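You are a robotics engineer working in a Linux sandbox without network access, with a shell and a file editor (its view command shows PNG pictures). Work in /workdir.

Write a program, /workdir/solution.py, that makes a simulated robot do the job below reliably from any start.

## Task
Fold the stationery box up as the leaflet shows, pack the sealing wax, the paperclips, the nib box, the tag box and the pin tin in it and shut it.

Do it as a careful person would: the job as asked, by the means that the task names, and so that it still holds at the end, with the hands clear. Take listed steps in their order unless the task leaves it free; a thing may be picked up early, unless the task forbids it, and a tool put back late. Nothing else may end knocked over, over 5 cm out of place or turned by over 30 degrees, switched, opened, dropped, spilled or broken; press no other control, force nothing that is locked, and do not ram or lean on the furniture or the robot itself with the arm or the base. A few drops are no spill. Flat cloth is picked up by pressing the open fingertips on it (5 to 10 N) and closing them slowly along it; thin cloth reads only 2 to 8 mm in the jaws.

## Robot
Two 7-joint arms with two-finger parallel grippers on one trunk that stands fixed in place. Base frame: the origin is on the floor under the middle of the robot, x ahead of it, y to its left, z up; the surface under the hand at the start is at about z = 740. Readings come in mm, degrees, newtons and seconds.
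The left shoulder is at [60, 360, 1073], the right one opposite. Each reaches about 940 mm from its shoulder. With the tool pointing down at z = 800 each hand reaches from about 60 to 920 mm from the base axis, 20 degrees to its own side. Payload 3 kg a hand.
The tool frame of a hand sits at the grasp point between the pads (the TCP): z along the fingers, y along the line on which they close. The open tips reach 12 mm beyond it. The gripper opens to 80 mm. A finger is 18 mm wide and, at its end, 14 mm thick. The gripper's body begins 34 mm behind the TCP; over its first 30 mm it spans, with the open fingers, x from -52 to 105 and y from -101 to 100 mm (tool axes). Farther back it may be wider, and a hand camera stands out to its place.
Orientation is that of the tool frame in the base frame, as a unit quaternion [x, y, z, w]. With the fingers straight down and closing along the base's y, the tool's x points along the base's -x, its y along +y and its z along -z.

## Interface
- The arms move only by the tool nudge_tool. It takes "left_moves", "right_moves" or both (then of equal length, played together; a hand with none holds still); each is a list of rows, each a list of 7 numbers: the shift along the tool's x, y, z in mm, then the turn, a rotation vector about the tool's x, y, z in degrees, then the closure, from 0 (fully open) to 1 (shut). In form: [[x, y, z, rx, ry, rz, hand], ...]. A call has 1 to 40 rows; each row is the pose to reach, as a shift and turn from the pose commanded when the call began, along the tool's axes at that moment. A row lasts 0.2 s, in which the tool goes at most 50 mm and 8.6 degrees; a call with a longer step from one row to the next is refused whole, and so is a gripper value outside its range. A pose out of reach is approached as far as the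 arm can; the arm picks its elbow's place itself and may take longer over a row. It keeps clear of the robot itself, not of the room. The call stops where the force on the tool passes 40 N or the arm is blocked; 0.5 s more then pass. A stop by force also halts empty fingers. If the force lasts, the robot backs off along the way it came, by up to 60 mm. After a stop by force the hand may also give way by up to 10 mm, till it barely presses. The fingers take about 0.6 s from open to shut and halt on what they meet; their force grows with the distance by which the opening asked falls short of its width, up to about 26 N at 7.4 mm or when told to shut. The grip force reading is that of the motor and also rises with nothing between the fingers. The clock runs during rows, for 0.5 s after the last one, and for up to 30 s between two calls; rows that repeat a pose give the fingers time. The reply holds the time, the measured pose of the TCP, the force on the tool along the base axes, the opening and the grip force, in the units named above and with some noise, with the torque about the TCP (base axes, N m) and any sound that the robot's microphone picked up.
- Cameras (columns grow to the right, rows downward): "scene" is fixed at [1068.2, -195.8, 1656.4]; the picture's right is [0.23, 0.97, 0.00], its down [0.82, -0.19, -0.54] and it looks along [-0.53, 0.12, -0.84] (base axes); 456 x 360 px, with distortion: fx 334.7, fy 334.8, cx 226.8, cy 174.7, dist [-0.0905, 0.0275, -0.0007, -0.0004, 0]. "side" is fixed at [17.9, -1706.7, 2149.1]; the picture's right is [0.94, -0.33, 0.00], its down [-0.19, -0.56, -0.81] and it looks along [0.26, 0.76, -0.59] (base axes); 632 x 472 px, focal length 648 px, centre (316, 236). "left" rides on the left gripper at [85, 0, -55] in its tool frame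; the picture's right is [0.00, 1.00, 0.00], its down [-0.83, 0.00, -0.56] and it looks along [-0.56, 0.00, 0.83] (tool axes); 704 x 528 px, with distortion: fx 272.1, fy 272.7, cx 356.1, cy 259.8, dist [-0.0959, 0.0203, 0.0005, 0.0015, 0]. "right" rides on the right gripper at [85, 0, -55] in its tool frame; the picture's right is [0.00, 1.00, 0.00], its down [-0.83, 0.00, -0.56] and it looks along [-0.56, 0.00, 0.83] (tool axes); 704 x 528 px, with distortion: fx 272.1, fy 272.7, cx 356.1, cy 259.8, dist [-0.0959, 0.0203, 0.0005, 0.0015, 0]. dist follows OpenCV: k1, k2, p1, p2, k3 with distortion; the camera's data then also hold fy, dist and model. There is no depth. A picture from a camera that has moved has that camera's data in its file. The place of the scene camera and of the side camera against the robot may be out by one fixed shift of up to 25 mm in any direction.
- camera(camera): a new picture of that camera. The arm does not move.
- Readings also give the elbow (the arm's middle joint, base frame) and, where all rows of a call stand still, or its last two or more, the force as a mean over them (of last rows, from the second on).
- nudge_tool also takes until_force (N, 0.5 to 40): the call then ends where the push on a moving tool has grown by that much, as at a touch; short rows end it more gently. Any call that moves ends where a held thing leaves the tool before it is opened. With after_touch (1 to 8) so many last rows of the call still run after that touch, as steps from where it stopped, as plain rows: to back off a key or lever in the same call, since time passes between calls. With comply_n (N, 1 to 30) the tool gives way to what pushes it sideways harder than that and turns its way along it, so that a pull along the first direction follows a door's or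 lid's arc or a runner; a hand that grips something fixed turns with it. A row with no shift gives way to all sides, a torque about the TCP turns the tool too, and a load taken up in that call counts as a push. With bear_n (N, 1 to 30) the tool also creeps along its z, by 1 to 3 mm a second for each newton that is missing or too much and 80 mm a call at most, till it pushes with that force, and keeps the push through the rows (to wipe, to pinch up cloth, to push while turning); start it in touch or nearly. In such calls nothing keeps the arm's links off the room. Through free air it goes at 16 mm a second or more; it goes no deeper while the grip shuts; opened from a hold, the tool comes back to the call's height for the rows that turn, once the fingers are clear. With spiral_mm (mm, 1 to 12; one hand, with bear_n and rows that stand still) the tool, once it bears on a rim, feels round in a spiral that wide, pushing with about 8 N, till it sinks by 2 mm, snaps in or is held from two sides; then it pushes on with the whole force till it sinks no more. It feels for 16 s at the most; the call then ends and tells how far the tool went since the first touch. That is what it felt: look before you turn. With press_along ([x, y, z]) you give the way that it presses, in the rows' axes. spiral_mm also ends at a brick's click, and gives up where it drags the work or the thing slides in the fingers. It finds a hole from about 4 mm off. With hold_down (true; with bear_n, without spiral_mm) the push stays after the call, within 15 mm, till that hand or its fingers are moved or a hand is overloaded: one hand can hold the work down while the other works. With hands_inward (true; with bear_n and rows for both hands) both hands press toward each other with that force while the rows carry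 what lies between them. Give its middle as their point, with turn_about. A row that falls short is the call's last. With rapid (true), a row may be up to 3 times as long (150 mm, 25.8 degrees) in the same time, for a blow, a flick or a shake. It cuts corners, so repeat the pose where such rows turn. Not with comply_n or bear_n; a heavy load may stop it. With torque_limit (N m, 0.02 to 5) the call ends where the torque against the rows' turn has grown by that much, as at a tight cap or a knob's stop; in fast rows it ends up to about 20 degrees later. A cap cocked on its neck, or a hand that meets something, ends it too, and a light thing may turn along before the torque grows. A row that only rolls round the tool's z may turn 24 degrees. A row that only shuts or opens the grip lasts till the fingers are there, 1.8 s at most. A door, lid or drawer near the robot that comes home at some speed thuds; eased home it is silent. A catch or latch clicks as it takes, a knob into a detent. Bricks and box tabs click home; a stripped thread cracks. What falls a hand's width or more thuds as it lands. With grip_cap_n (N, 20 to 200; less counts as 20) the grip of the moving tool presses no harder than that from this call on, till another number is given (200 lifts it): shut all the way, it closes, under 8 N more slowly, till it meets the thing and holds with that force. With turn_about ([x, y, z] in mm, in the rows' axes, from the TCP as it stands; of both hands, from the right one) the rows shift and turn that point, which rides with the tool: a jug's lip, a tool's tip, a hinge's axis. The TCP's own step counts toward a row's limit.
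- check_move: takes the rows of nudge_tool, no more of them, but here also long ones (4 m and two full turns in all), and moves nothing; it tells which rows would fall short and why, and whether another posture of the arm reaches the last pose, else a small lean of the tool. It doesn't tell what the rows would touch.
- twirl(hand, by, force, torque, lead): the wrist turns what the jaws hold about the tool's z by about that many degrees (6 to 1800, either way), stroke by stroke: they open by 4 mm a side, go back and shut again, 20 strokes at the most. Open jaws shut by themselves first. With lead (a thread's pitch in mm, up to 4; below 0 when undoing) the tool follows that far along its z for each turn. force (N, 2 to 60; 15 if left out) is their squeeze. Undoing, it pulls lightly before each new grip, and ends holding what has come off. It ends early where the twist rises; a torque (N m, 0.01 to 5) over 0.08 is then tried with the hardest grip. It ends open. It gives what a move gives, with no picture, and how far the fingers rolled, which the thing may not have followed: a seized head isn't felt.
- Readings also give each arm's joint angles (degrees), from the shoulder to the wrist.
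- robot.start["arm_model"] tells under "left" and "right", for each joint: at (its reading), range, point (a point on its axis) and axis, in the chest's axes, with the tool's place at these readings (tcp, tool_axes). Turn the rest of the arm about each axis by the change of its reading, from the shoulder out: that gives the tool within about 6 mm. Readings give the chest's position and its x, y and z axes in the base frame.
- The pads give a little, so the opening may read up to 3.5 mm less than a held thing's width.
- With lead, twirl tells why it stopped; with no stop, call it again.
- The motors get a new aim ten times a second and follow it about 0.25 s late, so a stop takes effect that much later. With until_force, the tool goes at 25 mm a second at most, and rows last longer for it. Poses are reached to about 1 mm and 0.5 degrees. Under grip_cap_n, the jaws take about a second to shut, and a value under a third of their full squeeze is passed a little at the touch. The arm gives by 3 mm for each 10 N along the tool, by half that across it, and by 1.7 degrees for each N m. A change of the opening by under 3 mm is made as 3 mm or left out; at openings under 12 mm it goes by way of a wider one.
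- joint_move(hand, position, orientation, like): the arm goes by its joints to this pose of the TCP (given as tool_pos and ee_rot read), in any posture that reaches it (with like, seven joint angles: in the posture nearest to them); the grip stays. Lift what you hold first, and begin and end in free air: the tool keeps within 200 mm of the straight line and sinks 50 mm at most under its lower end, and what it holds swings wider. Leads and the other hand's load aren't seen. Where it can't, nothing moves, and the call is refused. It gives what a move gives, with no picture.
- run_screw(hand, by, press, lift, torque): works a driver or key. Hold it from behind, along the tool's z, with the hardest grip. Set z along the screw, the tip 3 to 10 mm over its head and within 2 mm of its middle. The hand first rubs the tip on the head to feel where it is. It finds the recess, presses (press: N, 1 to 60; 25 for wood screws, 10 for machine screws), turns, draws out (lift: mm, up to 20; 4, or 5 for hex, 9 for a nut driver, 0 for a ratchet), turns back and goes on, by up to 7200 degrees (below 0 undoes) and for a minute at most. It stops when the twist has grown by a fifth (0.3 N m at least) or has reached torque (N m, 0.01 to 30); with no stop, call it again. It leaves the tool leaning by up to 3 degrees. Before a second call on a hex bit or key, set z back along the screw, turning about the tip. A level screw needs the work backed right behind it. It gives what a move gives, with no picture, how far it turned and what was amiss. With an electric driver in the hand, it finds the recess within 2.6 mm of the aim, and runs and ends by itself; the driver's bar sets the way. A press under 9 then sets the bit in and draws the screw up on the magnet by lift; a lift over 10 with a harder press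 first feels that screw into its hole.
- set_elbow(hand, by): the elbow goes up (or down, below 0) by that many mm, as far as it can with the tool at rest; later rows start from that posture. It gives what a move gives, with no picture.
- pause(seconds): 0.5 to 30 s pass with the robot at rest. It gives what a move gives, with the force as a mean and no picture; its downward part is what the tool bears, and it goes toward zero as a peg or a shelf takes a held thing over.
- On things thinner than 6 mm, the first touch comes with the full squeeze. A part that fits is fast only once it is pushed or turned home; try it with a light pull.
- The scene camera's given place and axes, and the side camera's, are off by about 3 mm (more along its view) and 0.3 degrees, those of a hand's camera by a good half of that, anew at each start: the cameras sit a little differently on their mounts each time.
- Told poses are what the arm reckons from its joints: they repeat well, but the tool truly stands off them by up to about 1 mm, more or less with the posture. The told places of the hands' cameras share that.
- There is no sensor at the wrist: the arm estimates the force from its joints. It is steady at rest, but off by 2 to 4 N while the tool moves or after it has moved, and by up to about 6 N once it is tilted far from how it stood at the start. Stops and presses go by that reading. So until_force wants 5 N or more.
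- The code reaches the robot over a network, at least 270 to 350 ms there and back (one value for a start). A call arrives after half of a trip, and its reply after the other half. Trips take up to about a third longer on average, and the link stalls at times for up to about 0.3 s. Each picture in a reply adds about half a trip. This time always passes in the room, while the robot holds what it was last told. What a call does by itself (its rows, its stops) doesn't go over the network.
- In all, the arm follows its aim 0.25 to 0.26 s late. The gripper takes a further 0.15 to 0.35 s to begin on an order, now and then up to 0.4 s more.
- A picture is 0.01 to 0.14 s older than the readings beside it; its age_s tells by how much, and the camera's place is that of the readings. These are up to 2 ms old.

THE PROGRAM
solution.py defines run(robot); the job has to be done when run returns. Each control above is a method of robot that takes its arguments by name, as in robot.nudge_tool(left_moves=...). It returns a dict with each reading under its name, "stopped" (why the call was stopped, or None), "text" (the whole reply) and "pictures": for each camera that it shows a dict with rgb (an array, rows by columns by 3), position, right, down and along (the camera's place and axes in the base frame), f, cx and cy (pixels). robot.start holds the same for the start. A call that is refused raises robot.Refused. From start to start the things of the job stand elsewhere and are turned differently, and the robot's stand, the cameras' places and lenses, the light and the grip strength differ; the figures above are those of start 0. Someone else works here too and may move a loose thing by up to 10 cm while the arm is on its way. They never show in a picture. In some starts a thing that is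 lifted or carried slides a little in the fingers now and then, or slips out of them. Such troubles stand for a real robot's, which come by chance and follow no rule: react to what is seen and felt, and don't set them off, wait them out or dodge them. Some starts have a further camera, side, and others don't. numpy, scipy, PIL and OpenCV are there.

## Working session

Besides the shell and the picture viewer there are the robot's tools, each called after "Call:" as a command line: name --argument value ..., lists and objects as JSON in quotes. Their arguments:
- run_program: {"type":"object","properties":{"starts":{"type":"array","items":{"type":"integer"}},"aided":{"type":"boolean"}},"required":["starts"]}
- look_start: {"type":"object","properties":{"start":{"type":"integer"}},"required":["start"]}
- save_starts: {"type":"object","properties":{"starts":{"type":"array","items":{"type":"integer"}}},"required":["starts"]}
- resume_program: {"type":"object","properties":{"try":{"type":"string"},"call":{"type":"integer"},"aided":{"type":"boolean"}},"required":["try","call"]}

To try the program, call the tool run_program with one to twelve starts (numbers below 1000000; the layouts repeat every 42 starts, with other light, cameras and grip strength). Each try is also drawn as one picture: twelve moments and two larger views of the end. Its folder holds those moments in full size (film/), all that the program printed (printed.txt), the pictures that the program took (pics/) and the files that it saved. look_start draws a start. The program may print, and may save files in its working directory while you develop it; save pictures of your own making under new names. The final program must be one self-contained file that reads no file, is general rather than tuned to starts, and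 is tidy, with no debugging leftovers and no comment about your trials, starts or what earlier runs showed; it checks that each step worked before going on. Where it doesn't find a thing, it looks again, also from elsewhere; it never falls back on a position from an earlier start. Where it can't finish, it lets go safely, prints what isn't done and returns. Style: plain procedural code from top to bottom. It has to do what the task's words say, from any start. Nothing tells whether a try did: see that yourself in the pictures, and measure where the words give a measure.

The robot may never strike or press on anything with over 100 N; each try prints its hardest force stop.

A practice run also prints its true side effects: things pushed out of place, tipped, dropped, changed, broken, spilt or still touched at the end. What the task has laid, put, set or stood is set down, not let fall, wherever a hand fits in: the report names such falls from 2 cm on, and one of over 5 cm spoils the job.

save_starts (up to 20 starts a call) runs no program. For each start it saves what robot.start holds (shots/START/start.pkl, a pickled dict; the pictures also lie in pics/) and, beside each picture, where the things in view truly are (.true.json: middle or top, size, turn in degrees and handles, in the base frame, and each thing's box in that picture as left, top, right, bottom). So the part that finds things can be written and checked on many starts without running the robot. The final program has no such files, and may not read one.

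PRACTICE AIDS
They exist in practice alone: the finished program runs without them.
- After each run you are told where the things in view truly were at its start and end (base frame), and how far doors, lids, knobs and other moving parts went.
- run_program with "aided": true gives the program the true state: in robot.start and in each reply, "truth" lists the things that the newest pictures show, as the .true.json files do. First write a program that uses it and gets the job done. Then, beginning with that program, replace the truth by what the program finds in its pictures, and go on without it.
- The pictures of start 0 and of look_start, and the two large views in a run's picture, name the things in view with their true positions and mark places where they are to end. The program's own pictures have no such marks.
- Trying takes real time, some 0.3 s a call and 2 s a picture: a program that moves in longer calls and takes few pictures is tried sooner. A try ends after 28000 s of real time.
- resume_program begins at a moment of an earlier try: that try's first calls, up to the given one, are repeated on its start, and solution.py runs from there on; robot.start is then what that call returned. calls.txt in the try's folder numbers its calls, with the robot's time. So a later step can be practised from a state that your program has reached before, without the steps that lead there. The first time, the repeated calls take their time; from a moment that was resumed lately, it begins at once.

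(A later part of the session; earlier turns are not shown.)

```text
truly, parts that move: stationery box left lid wing turns from 90 (shut) to 0 (open) degrees: 0 at the start, 0 to 160.1 on the way, 90 at the end; stationery box lid turns from 90 (shut) to 0 (open) degrees: 0 at the start, 0 to 92.7 on the way, 92.7 at the end; stationery box lid flap turns from 90 (shut) to 0 (open) degrees: 0 at the start, 0 to 135.4 on the way, 87.4 at the end; stationery box left back ear turns from 90 (shut) to 0 (open) degrees: 0 at the start, -29.2 to 143.6 on the way, 85.9 at the end; stationery box back wall turns from 90 (shut) to 0 (open) degrees: -0 at the start, -0.1 to 90.5 on the way, 89.7 at the end; stationery box inner wall turns from 90 (shut) to 0 (open) degrees: 0 at the start, -0.5 to 109.9 on the way, 99.1 at the end; stationery box right lid wing turns from 90 (shut) to 0 (open) degrees: 0 at the start, 0 to 159.2 on the way, 93.5 at the end; stationery box wall top turns from 90 (shut) to 0 (open) degrees: -0 at the start, -0.1 to 97.6 on the way, 79.9 at the end

start 152: the program ran to its end; ended at 1099 s after 459 calls; force stops 0; side effects: none; picture: runs/097_start152/film.png
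truly, at the start (base frame, mm): stationery box middle [674.0, 42.0, 741.0], turned -5.0 degrees; sealing wax middle [663.0, -258.0, 749.0], turned -89.0 degrees; stationery box inside top [674.0, 44.0, 743.0], turned -5.0 degrees; paperclips middle [754.0, -212.0, 750.0], turned -29.0 degrees; nib box middle [570.0, 459.0, 749.0], turned -138.0 degrees; tag box middle [668.0, 434.0, 749.0], turned -179.0 degrees; pin tin middle [736.0, -329.0, 750.0], turned 133.0 degrees; stationery box left back ear middle [562.0, 156.0, 741.0], turned to 0.0 degrees (shut 90.0, open 0.0); stationery box left lid wing middle [580.0, 259.0, 741.0], turned to 0.0 degrees (shut 90.0, open 0.0); stationery box left side middle [554.0, 51.0, 741.0], turned to 0.0 degrees (shut 90.0, open 0.0); stationery box back wall middle [682.0, 147.0, 741.0], turned to -0.0 degrees (shut 90.0, open 0.0); stationery box lid middle [690.0, 248.0, 741.0], turned to 0.0 degrees (shut 90.0, open 0.0); stationery box left front ear middle [545.0, -56.0, 741.0], turned to -0.0 degrees (shut 90.0, open 0.0); stationery box lid flap middle [698.0, 343.0, 741.0], turned to 0.0 degrees (shut 90.0, open 0.0); stationery box front wall middle [666.0, -63.0, 741.0], turned to -0.0 degrees (shut 90.0, open 0.0); stationery box right lid wing middle [800.0, 242.0, 741.0], turned to 0.0 degrees (shut 90.0, open 0.0)
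truly, at the end (base frame, mm): stationery box middle [634.0, -68.0, 741.0], turned 1.0 degrees; sealing wax middle [597.0, -69.0, 752.0], turned -179.0 degrees; stationery box inside top [634.0, -67.0, 743.0], turned 1.0 degrees; paperclips middle [599.0, -25.0, 753.0], turned 0.0 degrees; nib box middle [599.0, -113.0, 752.0], turned -179.0 degrees; tag box middle [679.0, -92.0, 752.0], turned 91.0 degrees; pin tin middle [677.0, -27.0, 753.0], turned 171.0 degrees; stationery box wall top middle [635.0, -147.0, 790.0], turned to 80.1 degrees (shut 90.0, open 0.0); stationery box left front ear middle [568.0, -147.0, 766.0], turned to 89.6 degrees (shut 90.0, open 0.0); stationery box lid flap middle [635.0, -138.0, 773.0], turned to 88.0 degrees (shut 90.0, open 0.0); stationery box front wall middle [635.0, -150.0, 766.0], turned to 89.5 degrees (shut 90.0, open 0.0); stationery box inner wall middle [635.0, -143.0, 767.0], turned to 98.9 degrees (shut 90.0, open 0.0); stationery box left lid wing middle [542.0, -66.0, 773.0], turned to 89.8 degrees (shut 90.0, open 0.0); stationery box left side middle [538.0, -69.0, 766.0], turned to 89.9 degrees (shut 90.0, open 0.0); stationery box lid middle [634.0, -61.0, 791.0], turned to 91.4 degrees (shut 90.0, open 0.0); stationery box right front ear middle [702.0, -146.0, 766.0], turned to 89.6 degrees (shut 90.0, open 0.0)
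truly, parts that move: stationery box left back ear turns from 90 (shut) to 0 (open) degrees: 0 at the start, -34.5 to 144 on the way, 85.4 at the end; stationery box left lid wing turns from 90 (shut) to 0 (open) degrees: 0 at the start, 0 to 158.2 on the way, 89.8 at the end; stationery box left side turns from 90 (shut) to 0 (open) degrees: 0 at the start, 0 to 148.2 on the way, 89.9 at the end; stationery box back wall turns from 90 (shut) to 0 (open) degrees: -0 at the start, -2 to 90.5 on the way, 87.3 at the end; stationery box lid turns from 90 (shut) to 0 (open) degrees: 0 at the start, 0 to 92 on the way, 91.4 at the end; stationery box left front ear turns from 90 (shut) to 0 (open) degrees: -0 at the start, -28.1 to 144.9 on the way, 89.6 at the end; stationery box lid flap turns from 90 (shut) to 0 (open) degrees: 0 at the start, 0 to 133.9 on the way, 88 at the end; stationery box front wall turns from 90 (shut) to 0 (open) degrees: -0 at the start, -0 to 90.5 on the way, 89.5 at the end

start 153: the program ran to its end; ended at 1376 s after 591 calls; force stops 2, the hardest at 40 N; side effects: none; picture: runs/097_start153/film.png
truly, at the start (base frame, mm): stationery box middle [626.0, 100.0, 741.0], turned 15.0 degrees; sealing wax middle [694.0, -182.0, 749.0], turned -9.0 degrees; stationery box inside top [626.0, 102.0, 743.0], turned 15.0 degrees; paperclips middle [813.0, -211.0, 750.0], turned 41.0 degrees; nib box middle [529.0, 474.0, 749.0], turned 44.0 degrees; tag box middle [802.0, 449.0, 749.0], turned -159.0 degrees; pin tin middle [640.0, -337.0, 750.0], turned -80.0 degrees; stationery box inner wall middle [668.0, -54.0, 741.0], turned to 0.0 degrees (shut 90.0, open 0.0); stationery box wall top middle [661.0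, -29.0, 741.0], turned to -0.0 degrees (shut 90.0, open 0.0); stationery box front wall middle [654.0, -2.0, 741.0], turned to -0.0 degrees (shut 90.0, open 0.0); stationery box left front ear middle [538.0, -35.0, 741.0], turned to -0.0 degrees (shut 90.0, open 0.0); stationery box left lid wing middle [466.0, 274.0, 741.0], turned to 0.0 degrees (shut 90.0, open 0.0); stationery box left back ear middle [483.0, 171.0, 741.0], turned to 0.0 degrees (shut 90.0, open 0.0); stationery box right front ear middle [771.0, 27.0, 741.0], turned to -0.0 degrees (shut 90.0, open 0.0); stationery box lid middle [573.0, 299.0, 741.0], turned to 0.0 degrees (shut 90.0, open 0.0); stationery box back wall middle [599.0, 202.0, 741.0], turned to -0.0 degrees (shut 90.0, open 0.0)
truly, at the end (base frame, mm): stationery box middle [605.0, -72.0, 741.0], turned 7.0 degrees; stationery box inside top [605.0, -70.0, 743.0], turned 7.0 degrees; tag box middle [651.0, -93.0, 752.0], turned 97.0 degrees; pin tin middle [642.0, -25.0, 753.0], turned 81.0 degrees; stationery box wall top middle [615.0, -150.0, 790.0], turned to 79.9 degrees (shut 90.0, open 0.0); stationery box left front ear middle [548.0, -158.0, 766.0], turned to 89.6 degrees (shut 90.0, open 0.0); stationery box front wall middle [615.0, -153.0, 766.0], turned to 89.5 degrees (shut 90.0, open 0.0); stationery box inner wall middle [614.0, -146.0, 767.0], turned to 99.1 degrees (shut 90.0, open 0.0); stationery box lid flap middle [614.0, -142.0, 763.0], turned to 87.6 degrees (shut 90.0, open 0.0); stationery box lid middle [605.0, -67.0, 786.0], turned to 92.6 degrees (shut 90.0, open 0.0); stationery box left lid wing middle [513.0, -80.0, 768.0], turned to 89.4 degrees (shut 90.0, open 0.0); stationery box left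 side middle [509.0, -83.0, 766.0], turned to 89.9 degrees (shut 90.0, open 0.0); stationery box right front ear middle [682.0, -141.0, 766.0], turned to 89.6 degrees (shut 90.0, open 0.0); stationery box left back ear middle [527.0, -2.0, 766.0], turned to 89.6 degrees (shut 90.0, open 0.0); stationery box back wall middle [595.0, 9.0, 766.0], turned to 89.9 degrees (shut 90.0, open 0.0); stationery box right lid wing middle [695.0, -58.0, 768.0], turned to 92.1 degrees (shut 90.0, open 0.0)
truly, parts that move: stationery box inner wall turns from 90 (shut) to 0 (open) degrees: 0 at the start, 0 to 111 on the way, 99.1 at the end; stationery box wall top turns from 90 (shut) to 0 (open) degrees: -0 at the start, -0.1 to 97.6 on the way, 79.9 at the end; stationery box front wall turns from 90 (shut) to 0 (open) degrees: -0 at the start, -0 to 90.6 on the way, 89.5 at the end; stationery box left front ear turns from 90 (shut) to 0 (open) degrees: -0 at the start, -27.6 to 148.5 on the way, 89.6 at the end; stationery box left lid wing turns from 90 (shut) to 0 (open) degrees: 0 at the start, 0 to 157.7 on the way, 89.4 at the end; stationery box left back ear turns from 90 (shut) to 0 (open) degrees: 0 at the start, -33.2 to 148.9 on the way, 89.6 at the end; stationery box right front ear turns from 90 (shut) to 0 (open) degrees: -0 at the start, -44.8 to 150.4 on the way, 89.6 at the end; stationery box lid turns from 90 (shut) to 0 (open) degrees: 0 at the start, -1.3 to 92.6 on the way, 92.6 at the end

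start 154: the program ran to its end; ended at 1154 s after 493 calls; force stops 0; side effects: none; picture: runs/097_start154/film.png
truly, at the start (base frame, mm): stationery box middle [597.0, 123.0, 741.0], turned 45.0 degrees; sealing wax middle [731.0, -171.0, 749.0], turned -132.0 degrees; stationery box inside top [596.0, 124.0, 743.0], turned 45.0 degrees; paperclips middle [817.0, -26.0, 750.0], turned 73.0 degrees; nib box middle [521.0, 522.0, 749.0], turned 109.0 degrees; tag box middle [625.0, 570.0, 749.0], turned -93.0 degrees; pin tin middle [554.0, -112.0, 750.0], turned -149.0 degrees; stationery box right lid wing middle [529.0, 350.0, 741.0], turned to 0.0 degrees (shut 90.0, open 0.0); stationery box lid middle [452.0, 270.0, 741.0], turned to -0.0 degrees (shut 90.0, open 0.0); stationery box right back ear middle [609.0, 283.0, 741.0], turned to 0.0 degrees (shut 90.0, open 0.0); stationery box lid flap middle [385.0, 338.0, 741.0], turned to 0.0 degrees (shut 90.0, open 0.0); stationery box back wall middle [523.0, 198.0, 741.0], turned to -0.0 degrees (shut 90.0, open 0.0); stationery box left front ear middle [587.0, -38.0, 741.0], turned to -0.0 degrees (shut 90.0, open 0.0); stationery box left lid wing middle [371.0, 195.0, 741.0], turned to 0.0 degrees (shut 90.0, open 0.0); stationery box right side middle [683.0, 208.0, 741.0], turned to 0.0 degrees (shut 90.0, open 0.0); stationery box inner wall middle [709.0, 9.0, 741.0], turned to -0.0 degrees (shut 90.0, open 0.0)
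truly, at the end (base frame, mm): stationery box middle [621.0, -69.0, 741.0], turned 1.0 degrees; stationery box inside top [621.0, -67.0, 743.0], turned 1.0 degrees; paperclips middle [586.0, -23.0, 753.0], turned -179.0 degrees; nib box middle [585.0, -115.0, 752.0], turned 0.0 degrees; tag box middle [666.0, -94.0, 752.0], turned -89.0 degrees; pin tin middle [663.0, -26.0, 753.0], turned -98.0 degrees; stationery box wall top middle [622.0, -147.0, 790.0], turned to 80.7 degrees (shut 90.0, open 0.0); stationery box left front ear middle [554.0, -148.0, 765.0], turned to 89.6 degrees (shut 90.0, open 0.0); stationery box front wall middle [622.0, -151.0, 766.0], turned to 89.5 degrees (shut 90.0, open 0.0); stationery box inner wall middle [622.0, -143.0, 767.0], turned to 98.3 degrees (shut 90.0, open 0.0); stationery box lid flap middle [621.0, -139.0, 763.0], turned to 86.5 degrees (shut 90.0, open 0.0); stationery box lid middle [621.0, -63.0, 786.0], turned to 93.5 degrees (shut 90.0, open 0.0); stationery box left side middle [524.0, -70.0, 766.0], turned to 90.1 degrees (shut 90.0, open 0.0); stationery box left lid wing middle [529.0, -66.0, 768.0], turned to 89.8 degrees (shut 90.0, open 0.0); stationery box right front ear middle [689.0, -146.0, 766.0], turned to 89.6 degrees (shut 90.0, open 0.0); stationery box left back ear middle [551.0, 9.0, 765.0], turned to 89.5 degrees (shut 90.0, open 0.0)
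truly, parts that move: stationery box right lid wing turns from 90 (shut) to 0 (open) degrees: 0 at the start, 0 to 158.7 on the way, 93.2 at the end; stationery box lid turns from 90 (shut) to 0 (open) degrees: -0 at the start, -0 to 93.5 on the way, 93.5 at the end; stationery box right back ear turns from 90 (shut) to 0 (open) degrees: 0 at the start, -45.9 to 149.8 on the way, 88 at the end; stationery box lid flap turns from 90 (shut) to 0 (open) degrees: 0 at the start, 0 to 135.8 on the way, 86.5 at the end; stationery box back wall turns from 90 (shut) to 0 (open) degrees: -0 at the start, -1.7 to 90.5 on the way, 88.9 at the end; stationery box left front ear turns from 90 (shut) to 0 (open) degrees: -0 at the start, -27.2 to 146.6 on the way, 89.6 at the end; stationery box left lid wing turns from 90 (shut) to 0 (open) degrees: 0 at the start, 0 to 156.9 on the way, 89.8 at the end; stationery box right side turns from 90 (shut) to 0 (open) degrees: 0 at the start, 0 to 151.2 on the way, 89.4 at the end

start 155: the program ran to its end; ended at 1045 s after 453 calls; force stops 0; side effects: none; picture: runs/097_start155/film.png
truly, at the start (base frame, mm): stationery box middle [607.0, -90.0, 741.0], turned -9.0 degrees; sealing wax middle [749.0, -362.0, 749.0], turned 68.0 degrees; stationery box inside top [607.0, -88.0, 743.0], turned -9.0 degrees; paperclips middle [524.0, -328.0, 750.0], turned 24.0 degrees; nib box middle [508.0, 362.0, 749.0], turned 179.0 degrees; tag box middle [502.0, 266.0, 749.0], turned 155.0 degrees; pin tin middle [504.0, -442.0, 750.0], turned -170.0 degrees; stationery box inner wall middle [580.0, -247.0, 741.0], turned to 0.0 degrees (shut 90.0, open 0.0); stationery box wall top middle [585.0, -221.0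, 741.0], turned to -0.0 degrees (shut 90.0, open 0.0); stationery box lid middle [641.0, 114.0, 741.0], turned to 0.0 degrees (shut 90.0, open 0.0); stationery box left lid wing middle [532.0, 135.0, 741.0], turned to 0.0 degrees (shut 90.0, open 0.0); stationery box lid flap middle [656.0, 209.0, 741.0], turned to 0.0 degrees (shut 90.0, open 0.0); stationery box front wall middle [589.0, -194.0, 741.0], turned to -0.0 degrees (shut 90.0, open 0.0); stationery box back wall middle [624.0, 15.0, 741.0], turned to -0.0 degrees (shut 90.0, open 0.0); stationery box left back ear middle [505.0, 34.0, 741.0], turned to 0.0 degrees (shut 90.0, open 0.0); stationery box right front ear middle [708.0, -215.0, 741.0], turned to -0.0 degrees (shut 90.0, open 0.0)
truly, at the end (base frame, mm): stationery box middle [595.0, -69.0, 741.0], turned -2.0 degrees; sealing wax middle [559.0, -67.0, 752.0], turned -2.0 degrees; paperclips middle [562.0, -21.0, 753.0], turned -2.0 degrees; nib box middle [558.0, -110.0, 752.0], turned 178.0 degrees; pin tin middle [639.0, -29.0, 753.0], turned -121.0 degrees; stationery box wall top middle [593.0, -148.0, 790.0], turned to 80.2 degrees (shut 90.0, open 0.0); stationery box left front ear middle [526.0, -146.0, 766.0], turned to 89.6 degrees (shut 90.0, open 0.0); stationery box lid flap middle [593.0, -140.0, 771.0], turned to 87.4 degrees (shut 90.0, open 0.0); stationery box front wall middle [593.0, -151.0, 766.0], turned to 89.5 degrees (shut 90.0, open 0.0); stationery box inner wall middle [593.0, -144.0, 767.0], turned to 98.8 degrees (shut 90.0, open 0.0); stationery box lid middle [596.0, -62.0, 790.0], turned to 92.1 degrees (shut 90.0, open 0.0); stationery box left lid wing middle [503.0, -63.0, 772.0], turned to 89.9 degrees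 (shut 90.0, open 0.0); stationery box left side middle [499.0, -67.0, 766.0], turned to 89.8 degrees (shut 90.0, open 0.0); stationery box right lid wing middle [686.0, -68.0, 772.0], turned to 93.1 degrees (shut 90.0, open 0.0); stationery box right side middle [692.0, -72.0, 766.0], turned to 89.5 degrees (shut 90.0, open 0.0); stationery box left back ear middle [528.0, 11.0, 766.0], turned to 89.4 degrees (shut 90.0, open 0.0)
truly, parts that move: stationery box inner wall turns from 90 (shut) to 0 (open) degrees: 0 at the start, 0 to 109.1 on the way, 98.8 at the end; stationery box wall top turns from 90 (shut) to 0 (open) degrees: -0 at the start, -0.1 to 97.3 on the way, 80.2 at the end; stationery box lid turns from 90 (shut) to 0 (open) degrees: 0 at the start, 0 to 92.1 on the way, 92.1 at the end; stationery box left lid wing turns from 90 (shut) to 0 (open) degrees: 0 at the start, 0 to 160.7 on the way, 89.9 at the end; stationery box lid flap turns from 90 (shut) to 0 (open) degrees: 0 at the start, 0 to 134.6 on the way, 87.4 at the end; stationery box front wall turns from 90 (shut) to 0 (open) degrees: -0 at the start, -0 to 90.5 on the way, 89.5 at the end; stationery box back wall turns from 90 (shut) to 0 (open) degrees: -0 at the start, -0.1 to 90.6 on the way, 87.3 at the end; stationery box left back ear turns from 90 (shut) to 0 (open) degrees: 0 at the start, -31.8 to 144.5 on the way, 89.4 at the end

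start 156: the program ran to its end; ended at 1120 s after 480 calls; force stops 0; side effects: none; picture: runs/097_start156/film.png
truly, at the start (base frame, mm): stationery box middle [569.0, 105.0, 741.0], turned 18.0 degrees; sealing wax middle [495.0, -160.0, 749.0], turned 6.0 degrees; stationery box inside top [569.0, 107.0, 743.0], turned 18.0 degrees; paperclips middle [566.0, -281.0, 750.0], turned -11.0 degrees; nib box middle [465.0, 478.0, 749.0], turned -156.0 degrees; tag box middle [684.0, 480.0, 749.0], turned 27.0 degrees; pin tin middle [634.0, -163.0, 750.0], turned -89.0 degrees; stationery box left front ear middle [488.0, -34.0, 741.0], turned to -0.0 degrees (shut 90.0, open 0.0); stationery box right lid wing middle [610.0, 339.0, 741.0], turned to 0.0 degrees (shut 90.0, open 0.0); stationery box lid flap middle [476.0, 393.0, 741.0], turned to 0.0 degrees (shut 90.0, open 0.0); stationery box lid middle [506.0, 302.0, 741.0], turned to 0.0 degrees (shut 90.0, open 0.0); stationery box inner wall middle [619.0, -47.0, 741.0], turned to 0.0 degrees (shut 90.0, open 0.0); stationery box wall top middle [610.0, -21.0, 741.0], turned to -0.0 degrees (shut 90.0, open 0.0); stationery box front wall middle [602.0, 5.0, 741.0], turned to -0.0 degrees (shut 90.0, open 0.0); stationery box right back ear middle [652.0, 243.0, 741.0], turned to 0.0 degrees (shut 90.0, open 0.0); stationery box back wall middle [537.0, 206.0, 741.0], turned to -0.0 degrees (shut 90.0, open 0.0)
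truly, at the end (base frame, mm): stationery box middle [578.0, -68.0, 741.0], turned 3.0 degrees; sealing wax middle [542.0, -71.0, 752.0], turned 3.0 degrees; stationery box inside top [578.0, -66.0, 743.0], turned 3.0 degrees; nib box middle [544.0, -113.0, 752.0], turned -177.0 degrees; pin tin middle [620.0, -24.0, 753.0], turned -37.0 degrees; stationery box wall top middle [582.0, -146.0, 790.0], turned to 80.4 degrees (shut 90.0, open 0.0); stationery box left front ear middle [515.0, -149.0, 765.0], turned to 89.6 degrees (shut 90.0, open 0.0); stationery box lid flap middle [581.0, -138.0, 771.0], turned to 87.3 degrees (shut 90.0, open 0.0); stationery box front wall middle [582.0, -150.0, 766.0], turned to 89.5 degrees (shut 90.0, open 0.0); stationery box inner wall middle [582.0, -142.0, 767.0], turned to 98.7 degrees (shut 90.0, open 0.0); stationery box lid middle [578.0, -61.0, 790.0], turned to 92.2 degrees (shut 90.0, open 0.0); stationery box right front ear middle [649.0, -143.0, 766.0], turned to 89.6 degrees (shut 90.0, open 0.0); stationery box left lid wing middle [486.0, -68.0, 772.0], turned to 89.5 degrees (shut 90.0, open 0.0); stationery box left side middle [482.0, -72.0, 766.0], turned to 90.3 degrees (shut 90.0, open 0.0); stationery box right side middle [675.0, -63.0, 766.0], turned to 89.5 degrees (shut 90.0, open 0.0); stationery box back wall middle [575.0, 15.0, 766.0], turned to 87.3 degrees (shut 90.0, open 0.0)
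truly, parts that move: stationery box left front ear turns from 90 (shut) to 0 (open) degrees: -0 at the start, -24.9 to 147.2 on the way, 89.6 at the end; stationery box right lid wing turns from 90 (shut) to 0 (open) degrees: 0 at the start, 0 to 157.8 on the way, 92.9 at the end; stationery box lid flap turns from 90 (shut) to 0 (open) degrees: 0 at the start, 0 to 136.7 on the way, 87.3 at the end; stationery box lid turns from 90 (shut) to 0 (open) degrees: 0 at the start, 0 to 92.2 on the way, 92.2 at the end; stationery box inner wall turns from 90 (shut) to 0 (open) degrees: 0 at the start, -0.5 to 109.1 on the way, 98.7 at the end; stationery box wall top turns from 90 (shut) to 0 (open) degrees: -0 at the start, -0.1 to 98.6 on the way, 80.4 at the end; stationery box front wall turns from 90 (shut) to 0 (open) degrees: -0 at the start, -0 to 90.7 on the way, 89.5 at the end; stationery box right back ear turns from 90 (shut) to 0 (open) degrees: 0 at the start, -42.2 to 148.9 on the way, 87.2 at the end

start 157: the program ran to its end; ended at 1544 s after 708 calls; force stops 0; side effects: none; picture: runs/097_start157/film.png
truly, at the start (base frame, mm): stationery box middle [651.0, 188.0, 741.0], turned 17.0 degrees; sealing wax middle [679.0, -73.0, 749.0], turned -175.0 degrees; stationery box inside top [650.0, 190.0, 743.0], turned 17.0 degrees; paperclips middle [658.0, -276.0, 750.0], turned -33.0 degrees; nib box middle [526.0, 644.0, 749.0], turned 95.0 degrees; tag box middle [806.0, 616.0, 749.0], turned -107.0 degrees; pin tin middle [707.0, -153.0, 750.0], turned 166.0 degrees; stationery box left front ear middle [567.0, 50.0, 741.0], turned to -0.0 degrees (shut 90.0, open 0.0); stationery box left lid wing middle [484.0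, 356.0, 741.0], turned to 0.0 degrees (shut 90.0, open 0.0); stationery box left back ear middle [505.0, 253.0, 741.0], turned to 0.0 degrees (shut 90.0, open 0.0); stationery box left side middle [536.0, 153.0, 741.0], turned to 0.0 degrees (shut 90.0, open 0.0); stationery box lid middle [591.0, 385.0, 741.0], turned to 0.0 degrees (shut 90.0, open 0.0); stationery box inner wall middle [698.0, 35.0, 741.0], turned to 0.0 degrees (shut 90.0, open 0.0); stationery box lid flap middle [563.0, 477.0, 741.0], turned to 0.0 degrees (shut 90.0, open 0.0); stationery box wall top middle [690.0, 61.0, 741.0], turned to -0.0 degrees (shut 90.0, open 0.0); stationery box front wall middle [682.0, 87.0, 741.0], turned to -0.0 degrees (shut 90.0, open 0.0)
truly, at the end (base frame, mm): stationery box middle [669.0, -72.0, 741.0], turned -1.0 degrees; sealing wax middle [630.0, -70.0, 752.0], turned 180.0 degrees; stationery box inside top [669.0, -70.0, 743.0], turned -1.0 degrees; paperclips middle [635.0, -24.0, 753.0], turned -1.0 degrees; nib box middle [630.0, -114.0, 752.0], turned -1.0 degrees; tag box middle [712.0, -98.0, 752.0], turned -90.0 degrees; pin tin middle [712.0, -31.0, 753.0], turned -155.0 degrees; stationery box left front ear middle [600.0, -149.0, 765.0], turned to 89.6 degrees (shut 90.0, open 0.0); stationery box wall top middle [668.0, -150.0, 790.0], turned to 79.9 degrees (shut 90.0, open 0.0); stationery box front wall middle [667.0, -154.0, 766.0], turned to 89.5 degrees (shut 90.0, open 0.0); stationery box inner wall middle [668.0, -147.0, 767.0], turned to 99.1 degrees (shut 90.0, open 0.0); stationery box lid flap middle [668.0, -143.0, 763.0], turned to 87.7 degrees (shut 90.0, open 0.0); stationery box left side middle [572.0, -71.0, 766.0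], turned to 90.1 degrees (shut 90.0, open 0.0); stationery box left lid wing middle [577.0, -68.0, 768.0], turned to 90.7 degrees (shut 90.0, open 0.0); stationery box lid middle [669.0, -67.0, 786.0], turned to 92.5 degrees (shut 90.0, open 0.0); stationery box right front ear middle [735.0, -151.0, 766.0], turned to 89.6 degrees (shut 90.0, open 0.0)
truly, parts that move: stationery box left front ear turns from 90 (shut) to 0 (open) degrees: -0 at the start, -27.6 to 148.1 on the way, 89.6 at the end; stationery box left lid wing turns from 90 (shut) to 0 (open) degrees: 0 at the start, 0 to 155.9 on the way, 90.7 at the end; stationery box left back ear turns from 90 (shut) to 0 (open) degrees: 0 at the start, -32.5 to 144.6 on the way, 86 at the end; stationery box left side turns from 90 (shut) to 0 (open) degrees: 0 at the start, 0 to 147.7 on the way, 90.1 at the end; stationery box lid turns from 90 (shut) to 0 (open) degrees: 0 at the start, 0 to 92.5 on the way, 92.5 at the end; stationery box inner wall turns from 90 (shut) to 0 (open) degrees: 0 at the start, -0.6 to 112.4 on the way, 99.1 at the end; stationery box lid flap turns from 90 (shut) to 0 (open) degrees: 0 at the start, 0 to 133.7 on the way, 87.7 at the end; stationery box wall top turns from 90 (shut) to 0 (open) degrees: -0 at the start, -0.1 to 98.4 on the way, 79.9 at the end

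start 158: the program ran to its end; ended at 1049 s after 463 calls; force stops 0; side effects: none; picture: runs/097_start158/film.png
truly, at the start (base frame, mm): stationery box middle [593.0, -21.0, 741.0], turned -16.0 degrees; sealing wax middle [520.0, -308.0, 749.0], turned -33.0 degrees; stationery box inside top [594.0, -19.0, 743.0], turned -16.0 degrees; paperclips middle [687.0, -290.0, 750.0], turned 142.0 degrees; nib box middle [743.0, 420.0, 749.0], turned -63.0 degrees; tag box middle [535.0, 356.0, 749.0], turned -18.0 degrees; pin tin middle [591.0, -417.0, 750.0], turned 0.0 degrees; stationery box inner wall middle [549.0, -174.0, 741.0], turned to 0.0 degrees (shut 90.0, open 0.0); stationery box wall top middle [556.0, -148.0, 741.0], turned to -0.0 degrees (shut 90.0, open 0.0); stationery box lid middle [651.0, 178.0, 741.0], turned to 0.0 degrees (shut 90.0, open 0.0); stationery box left lid wing middle [545.0, 211.0, 741.0], turned to 0.0 degrees (shut 90.0, open 0.0); stationery box front wall middle [564.0, -122.0, 741.0], turned to -0.0 degrees (shut 90.0, open 0.0); stationery box lid flap middle [677.0, 270.0, 741.0], turned to 0.0 degrees (shut 90.0, open 0.0); stationery box back wall middle [623.0, 81.0, 741.0], turned to -0.0 degrees (shut 90.0, open 0.0); stationery box right front ear middle [679.0, -157.0, 741.0], turned to -0.0 degrees (shut 90.0, open 0.0); stationery box left back ear middle [507.0, 114.0, 741.0], turned to 0.0 degrees (shut 90.0, open 0.0)
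truly, at the end (base frame, mm): stationery box middle [580.0, -70.0, 741.0], turned -2.0 degrees; sealing wax middle [543.0, -68.0, 752.0], turned -2.0 degrees; stationery box inside top [580.0, -68.0, 743.0], turned -2.0 degrees; paperclips middle [547.0, -23.0, 753.0], turned 179.0 degrees; nib box middle [543.0, -110.0, 752.0], turned 178.0 degrees; tag box middle [624.0, -95.0, 752.0], turned -92.0 degrees; pin tin middle [623.0, -29.0, 753.0], turned 48.0 degrees; stationery box wall top middle [577.0, -148.0, 790.0], turned to 79.7 degrees (shut 90.0, open 0.0); stationery box front wall middle [577.0, -152.0, 766.0], turned to 89.5 degrees (shut 90.0, open 0.0); stationery box left front ear middle [510.0, -146.0, 766.0], turned to 89.6 degrees (shut 90.0, open 0.0); stationery box inner wall middle [578.0, -145.0, 767.0], turned to 99.3 degrees (shut 90.0, open 0.0); stationery box lid flap middle [578.0, -141.0, 763.0], turned to 86.6 degrees (shut 90.0, open 0.0); stationery box right front ear middle [645.0, -150.0, 766.0], turned to 89.6 degrees (shut 90.0, open 0.0); stationery box lid middle [580.0, -64.0, 786.0], turned to 93.4 degrees (shut 90.0, open 0.0); stationery box left lid wing middle [488.0, -63.0, 768.0], turned to 89.9 degrees (shut 90.0, open 0.0); stationery box left side middle [483.0, -67.0, 766.0], turned to 89.7 degrees (shut 90.0, open 0.0)
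truly, parts that move: stationery box inner wall turns from 90 (shut) to 0 (open) degrees: 0 at the start, -0.4 to 112.7 on the way, 99.3 at the end; stationery box wall top turns from 90 (shut) to 0 (open) degrees: -0 at the start, -0.1 to 97.4 on the way, 79.7 at the end; stationery box lid turns from 90 (shut) to 0 (open) degrees: 0 at the start, 0 to 93.4 on the way, 93.4 at the end; stationery box left lid wing turns from 90 (shut) to 0 (open) degrees: 0 at the start, 0 to 158.5 on the way, 89.9 at the end; stationery box front wall turns from 90 (shut) to 0 (open) degrees: -0 at the start, -0 to 90.5 on the way, 89.5 at the end; stationery box lid flap turns from 90 (shut) to 0 (open) degrees: 0 at the start, 0 to 135.5 on the way, 86.6 at the end; stationery box back wall turns from 90 (shut) to 0 (open) degrees: -0 at the start, -1.3 to 90.5 on the way, 89 at the end; stationery box right front ear turns from 90 (shut) to 0 (open) degrees: -0 at the start, -40.8 to 151.3 on the way, 89.6 at the end

start 159: the program ran to its end; ended at 1046 s after 436 calls; force stops 0; side effects: none; picture: runs/097_start159/film.png
truly, at the start (base frame, mm): stationery box middle [603.0, -66.0, 741.0], turned 19.0 degrees; sealing wax middle [758.0, -380.0, 749.0], turned -82.0 degrees; stationery box inside top [602.0, -64.0, 743.0], turned 19.0 degrees; paperclips middle [649.0, -345.0, 750.0], turned -101.0 degrees; nib box middle [726.0, 255.0, 749.0], turned -147.0 degrees; tag box middle [548.0, 380.0, 749.0], turned -8.0 degrees; pin tin middle [540.0, -301.0, 750.0], turned -167.0 degrees; stationery box left front ear middle [525.0, -207.0, 741.0], turned to -0.0 degrees (shut 90.0, open 0.0); stationery box inner wall middle [656.0,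 -217.0, 741.0], turned to 0.0 degrees (shut 90.0, open 0.0); stationery box lid middle [535.0, 129.0, 741.0], turned to 0.0 degrees (shut 90.0, open 0.0); stationery box lid flap middle [503.0, 220.0, 741.0], turned to 0.0 degrees (shut 90.0, open 0.0); stationery box wall top middle [647.0, -191.0, 741.0], turned to -0.0 degrees (shut 90.0, open 0.0); stationery box right lid wing middle [638.0, 168.0, 741.0], turned to 0.0 degrees (shut 90.0, open 0.0); stationery box front wall middle [638.0, -166.0, 741.0], turned to -0.0 degrees (shut 90.0, open 0.0); stationery box left lid wing middle [430.0, 95.0, 741.0], turned to 0.0 degrees (shut 90.0, open 0.0); stationery box back wall middle [568.0, 34.0, 741.0], turned to -0.0 degrees (shut 90.0, open 0.0)
truly, at the end (base frame, mm): stationery box middle [568.0, -71.0, 741.0], turned 2.0 degrees; sealing wax middle [532.0, -71.0, 752.0], turned -178.0 degrees; stationery box inside top [568.0, -69.0, 743.0], turned 2.0 degrees; paperclips middle [532.0, -28.0, 753.0], turned 2.0 degrees; tag box middle [615.0, -93.0, 752.0], turned -88.0 degrees; pin tin middle [609.0, -29.0, 753.0], turned -125.0 degrees; stationery box wall top middle [571.0, -149.0, 790.0], turned to 79.9 degrees (shut 90.0, open 0.0); stationery box lid flap middle [571.0, -141.0, 775.0], turned to 88.6 degrees (shut 90.0, open 0.0); stationery box front wall middle [571.0, -152.0, 766.0], turned to 89.5 degrees (shut 90.0, open 0.0); stationery box inner wall middle [571.0, -145.0, 767.0], turned to 99.1 degrees (shut 90.0, open 0.0); stationery box left front ear middle [504.0, -151.0, 765.0], turned to 89.6 degrees (shut 90.0, open 0.0); stationery box lid middle [568.0, -63.0, 792.0], turned to 90.7 degrees (shut 90.0, open 0.0); stationery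 box right front ear middle [639.0, -146.0, 766.0], turned to 89.6 degrees (shut 90.0, open 0.0); stationery box left lid wing middle [476.0, -70.0, 774.0], turned to 90.0 degrees (shut 90.0, open 0.0); stationery box left side middle [472.0, -74.0, 766.0], turned to 90.2 degrees (shut 90.0, open 0.0); stationery box right lid wing middle [659.0, -64.0, 774.0], turned to 94.4 degrees (shut 90.0, open 0.0)
truly, parts that move: stationery box left front ear turns from 90 (shut) to 0 (open) degrees: -0 at the start, -24.6 to 147.2 on the way, 89.6 at the end; stationery box inner wall turns from 90 (shut) to 0 (open) degrees: 0 at the start, 0 to 111.6 on the way, 99.1 at the end; stationery box lid turns from 90 (shut) to 0 (open) degrees: 0 at the start, 0 to 92 on the way, 90.7 at the end; stationery box lid flap turns from 90 (shut) to 0 (open) degrees: 0 at the start, 0 to 136.6 on the way, 88.6 at the end; stationery box wall top turns from 90 (shut) to 0 (open) degrees: -0 at the start, -0.1 to 97.5 on the way, 79.9 at the end; stationery box right lid wing turns from 90 (shut) to 0 (open) degrees: 0 at the start, 0 to 160.2 on the way, 94.4 at the end; stationery box front wall turns from 90 (shut) to 0 (open) degrees: -0 at the start, -0 to 90.5 on the way, 89.5 at the end; stationery box left lid wing turns from 90 (shut) to 0 (open) degrees: 0 at the start, 0 to 160 on the way, 90 at the end

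start 160: the program ran to its end; ended at 1048 s after 454 calls; force stops 0; side effects: none; picture: runs/097_start160/film.png
truly, at the start (base frame, mm): stationery box middle [582.0, 119.0, 741.0], turned -162.0 degrees; sealing wax middle [471.0, -265.0, 749.0], turned -161.0 degrees; stationery box inside top [583.0, 118.0, 743.0], turned -162.0 degrees; paperclips middle [501.0, -375.0, 750.0], turned -168.0 degrees; nib box middle [478.0, 353.0, 749.0], turned -118.0 degrees; tag box middle [581.0, 370.0, 749.0], turned -1.0 degrees; pin tin middle [632.0, -363.0, 750.0], turned 156.0 degrees; stationery box inner wall middle [532.0, 271.0, 741.0], turned to 0.0 degrees (shut 90.0, open 0.0); stationery box lid flap middle [677.0, -168.0, 741.0], turned to 0.0 degrees (shut 90.0, open 0.0); stationery box wall top middle [540.0, 246.0, 741.0], turned to -0.0 degrees (shut 90.0, open 0.0); stationery box front wall middle [549.0, 220.0, 741.0], turned to -0.0 degrees (shut 90.0, open 0.0); stationery box left front ear middle [663.0, 259.0, 741.0], turned to -0.0 degrees (shut 90.0, open 0.0); stationery box right lid wing middle [543.0, -114.0, 741.0], turned to 0.0 degrees (shut 90.0, open 0.0); stationery box lid middle [647.0, -76.0, 741.0], turned to 0.0 degrees (shut 90.0, open 0.0); stationery box right front ear middle [434.0, 183.0, 741.0], turned to -0.0 degrees (shut 90.0, open 0.0); stationery box left side middle [697.0, 157.0, 741.0], turned to 0.0 degrees (shut 90.0, open 0.0)
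truly, at the end (base frame, mm): stationery box middle [581.0, 67.0, 741.0], turned -179.0 degrees; sealing wax middle [544.0, 64.0, 752.0], turned -179.0 degrees; stationery box inside top [581.0, 66.0, 743.0], turned -179.0 degrees; paperclips middle [546.0, 110.0, 753.0], turned -179.0 degrees; nib box middle [544.0, 22.0, 752.0], turned -179.0 degrees; tag box middle [625.0, 41.0, 752.0], turned -90.0 degrees; pin tin middle [625.0, 107.0, 753.0], turned -153.0 degrees; stationery box wall top middle [580.0, 146.0, 790.0], turned to 80.2 degrees (shut 90.0, open 0.0); stationery box front wall middle [580.0, 149.0, 766.0], turned to 89.5 degrees (shut 90.0, open 0.0); stationery box right front ear middle [512.0, 145.0, 765.0], turned to 89.6 degrees (shut 90.0, open 0.0); stationery box inner wall middle [580.0, 142.0, 767.0], turned to 98.8 degrees (shut 90.0, open 0.0); stationery box lid flap middle [580.0, 139.0, 763.0], turned to 87.6 degrees (shut 90.0, open 0.0); stationery box left front ear middle [647.0, 147.0, 766.0], turned to 89.6 degrees (shut 90.0, open 0.0); stationery box lid middle [581.0, 62.0, 786.0], turned to 92.6 degrees (shut 90.0, open 0.0); stationery box right lid wing middle [489.0, 63.0, 768.0], turned to 90.3 degrees (shut 90.0, open 0.0); stationery box right side middle [484.0, 66.0, 766.0], turned to 90.1 degrees (shut 90.0, open 0.0)
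truly, parts that move: stationery box inner wall turns from 90 (shut) to 0 (open) degrees: 0 at the start, 0 to 111.3 on the way, 98.8 at the end; stationery box lid flap turns from 90 (shut) to 0 (open) degrees: 0 at the start, 0 to 134.5 on the way, 87.6 at the end; stationery box wall top turns from 90 (shut) to 0 (open) degrees: -0 at the start, -0.1 to 98.3 on the way, 80.2 at the end; stationery box front wall turns from 90 (shut) to 0 (open) degrees: -0 at the start, -0 to 90.6 on the way, 89.5 at the end; stationery box left front ear turns from 90 (shut) to 0 (open) degrees: -0 at the start, -36.6 to 150.7 on the way, 89.6 at the end; stationery box right lid wing turns from 90 (shut) to 0 (open) degrees: 0 at the start, 0 to 160.9 on the way, 90.3 at the end; stationery box lid turns from 90 (shut) to 0 (open) degrees: 0 at the start, 0 to 92.6 on the way, 92.6 at the end; stationery box right front ear turns from 90 (shut) to 0 (open) degrees: -0 at the start, -25.8 to 146.5 on the way, 89.6 at the end
```

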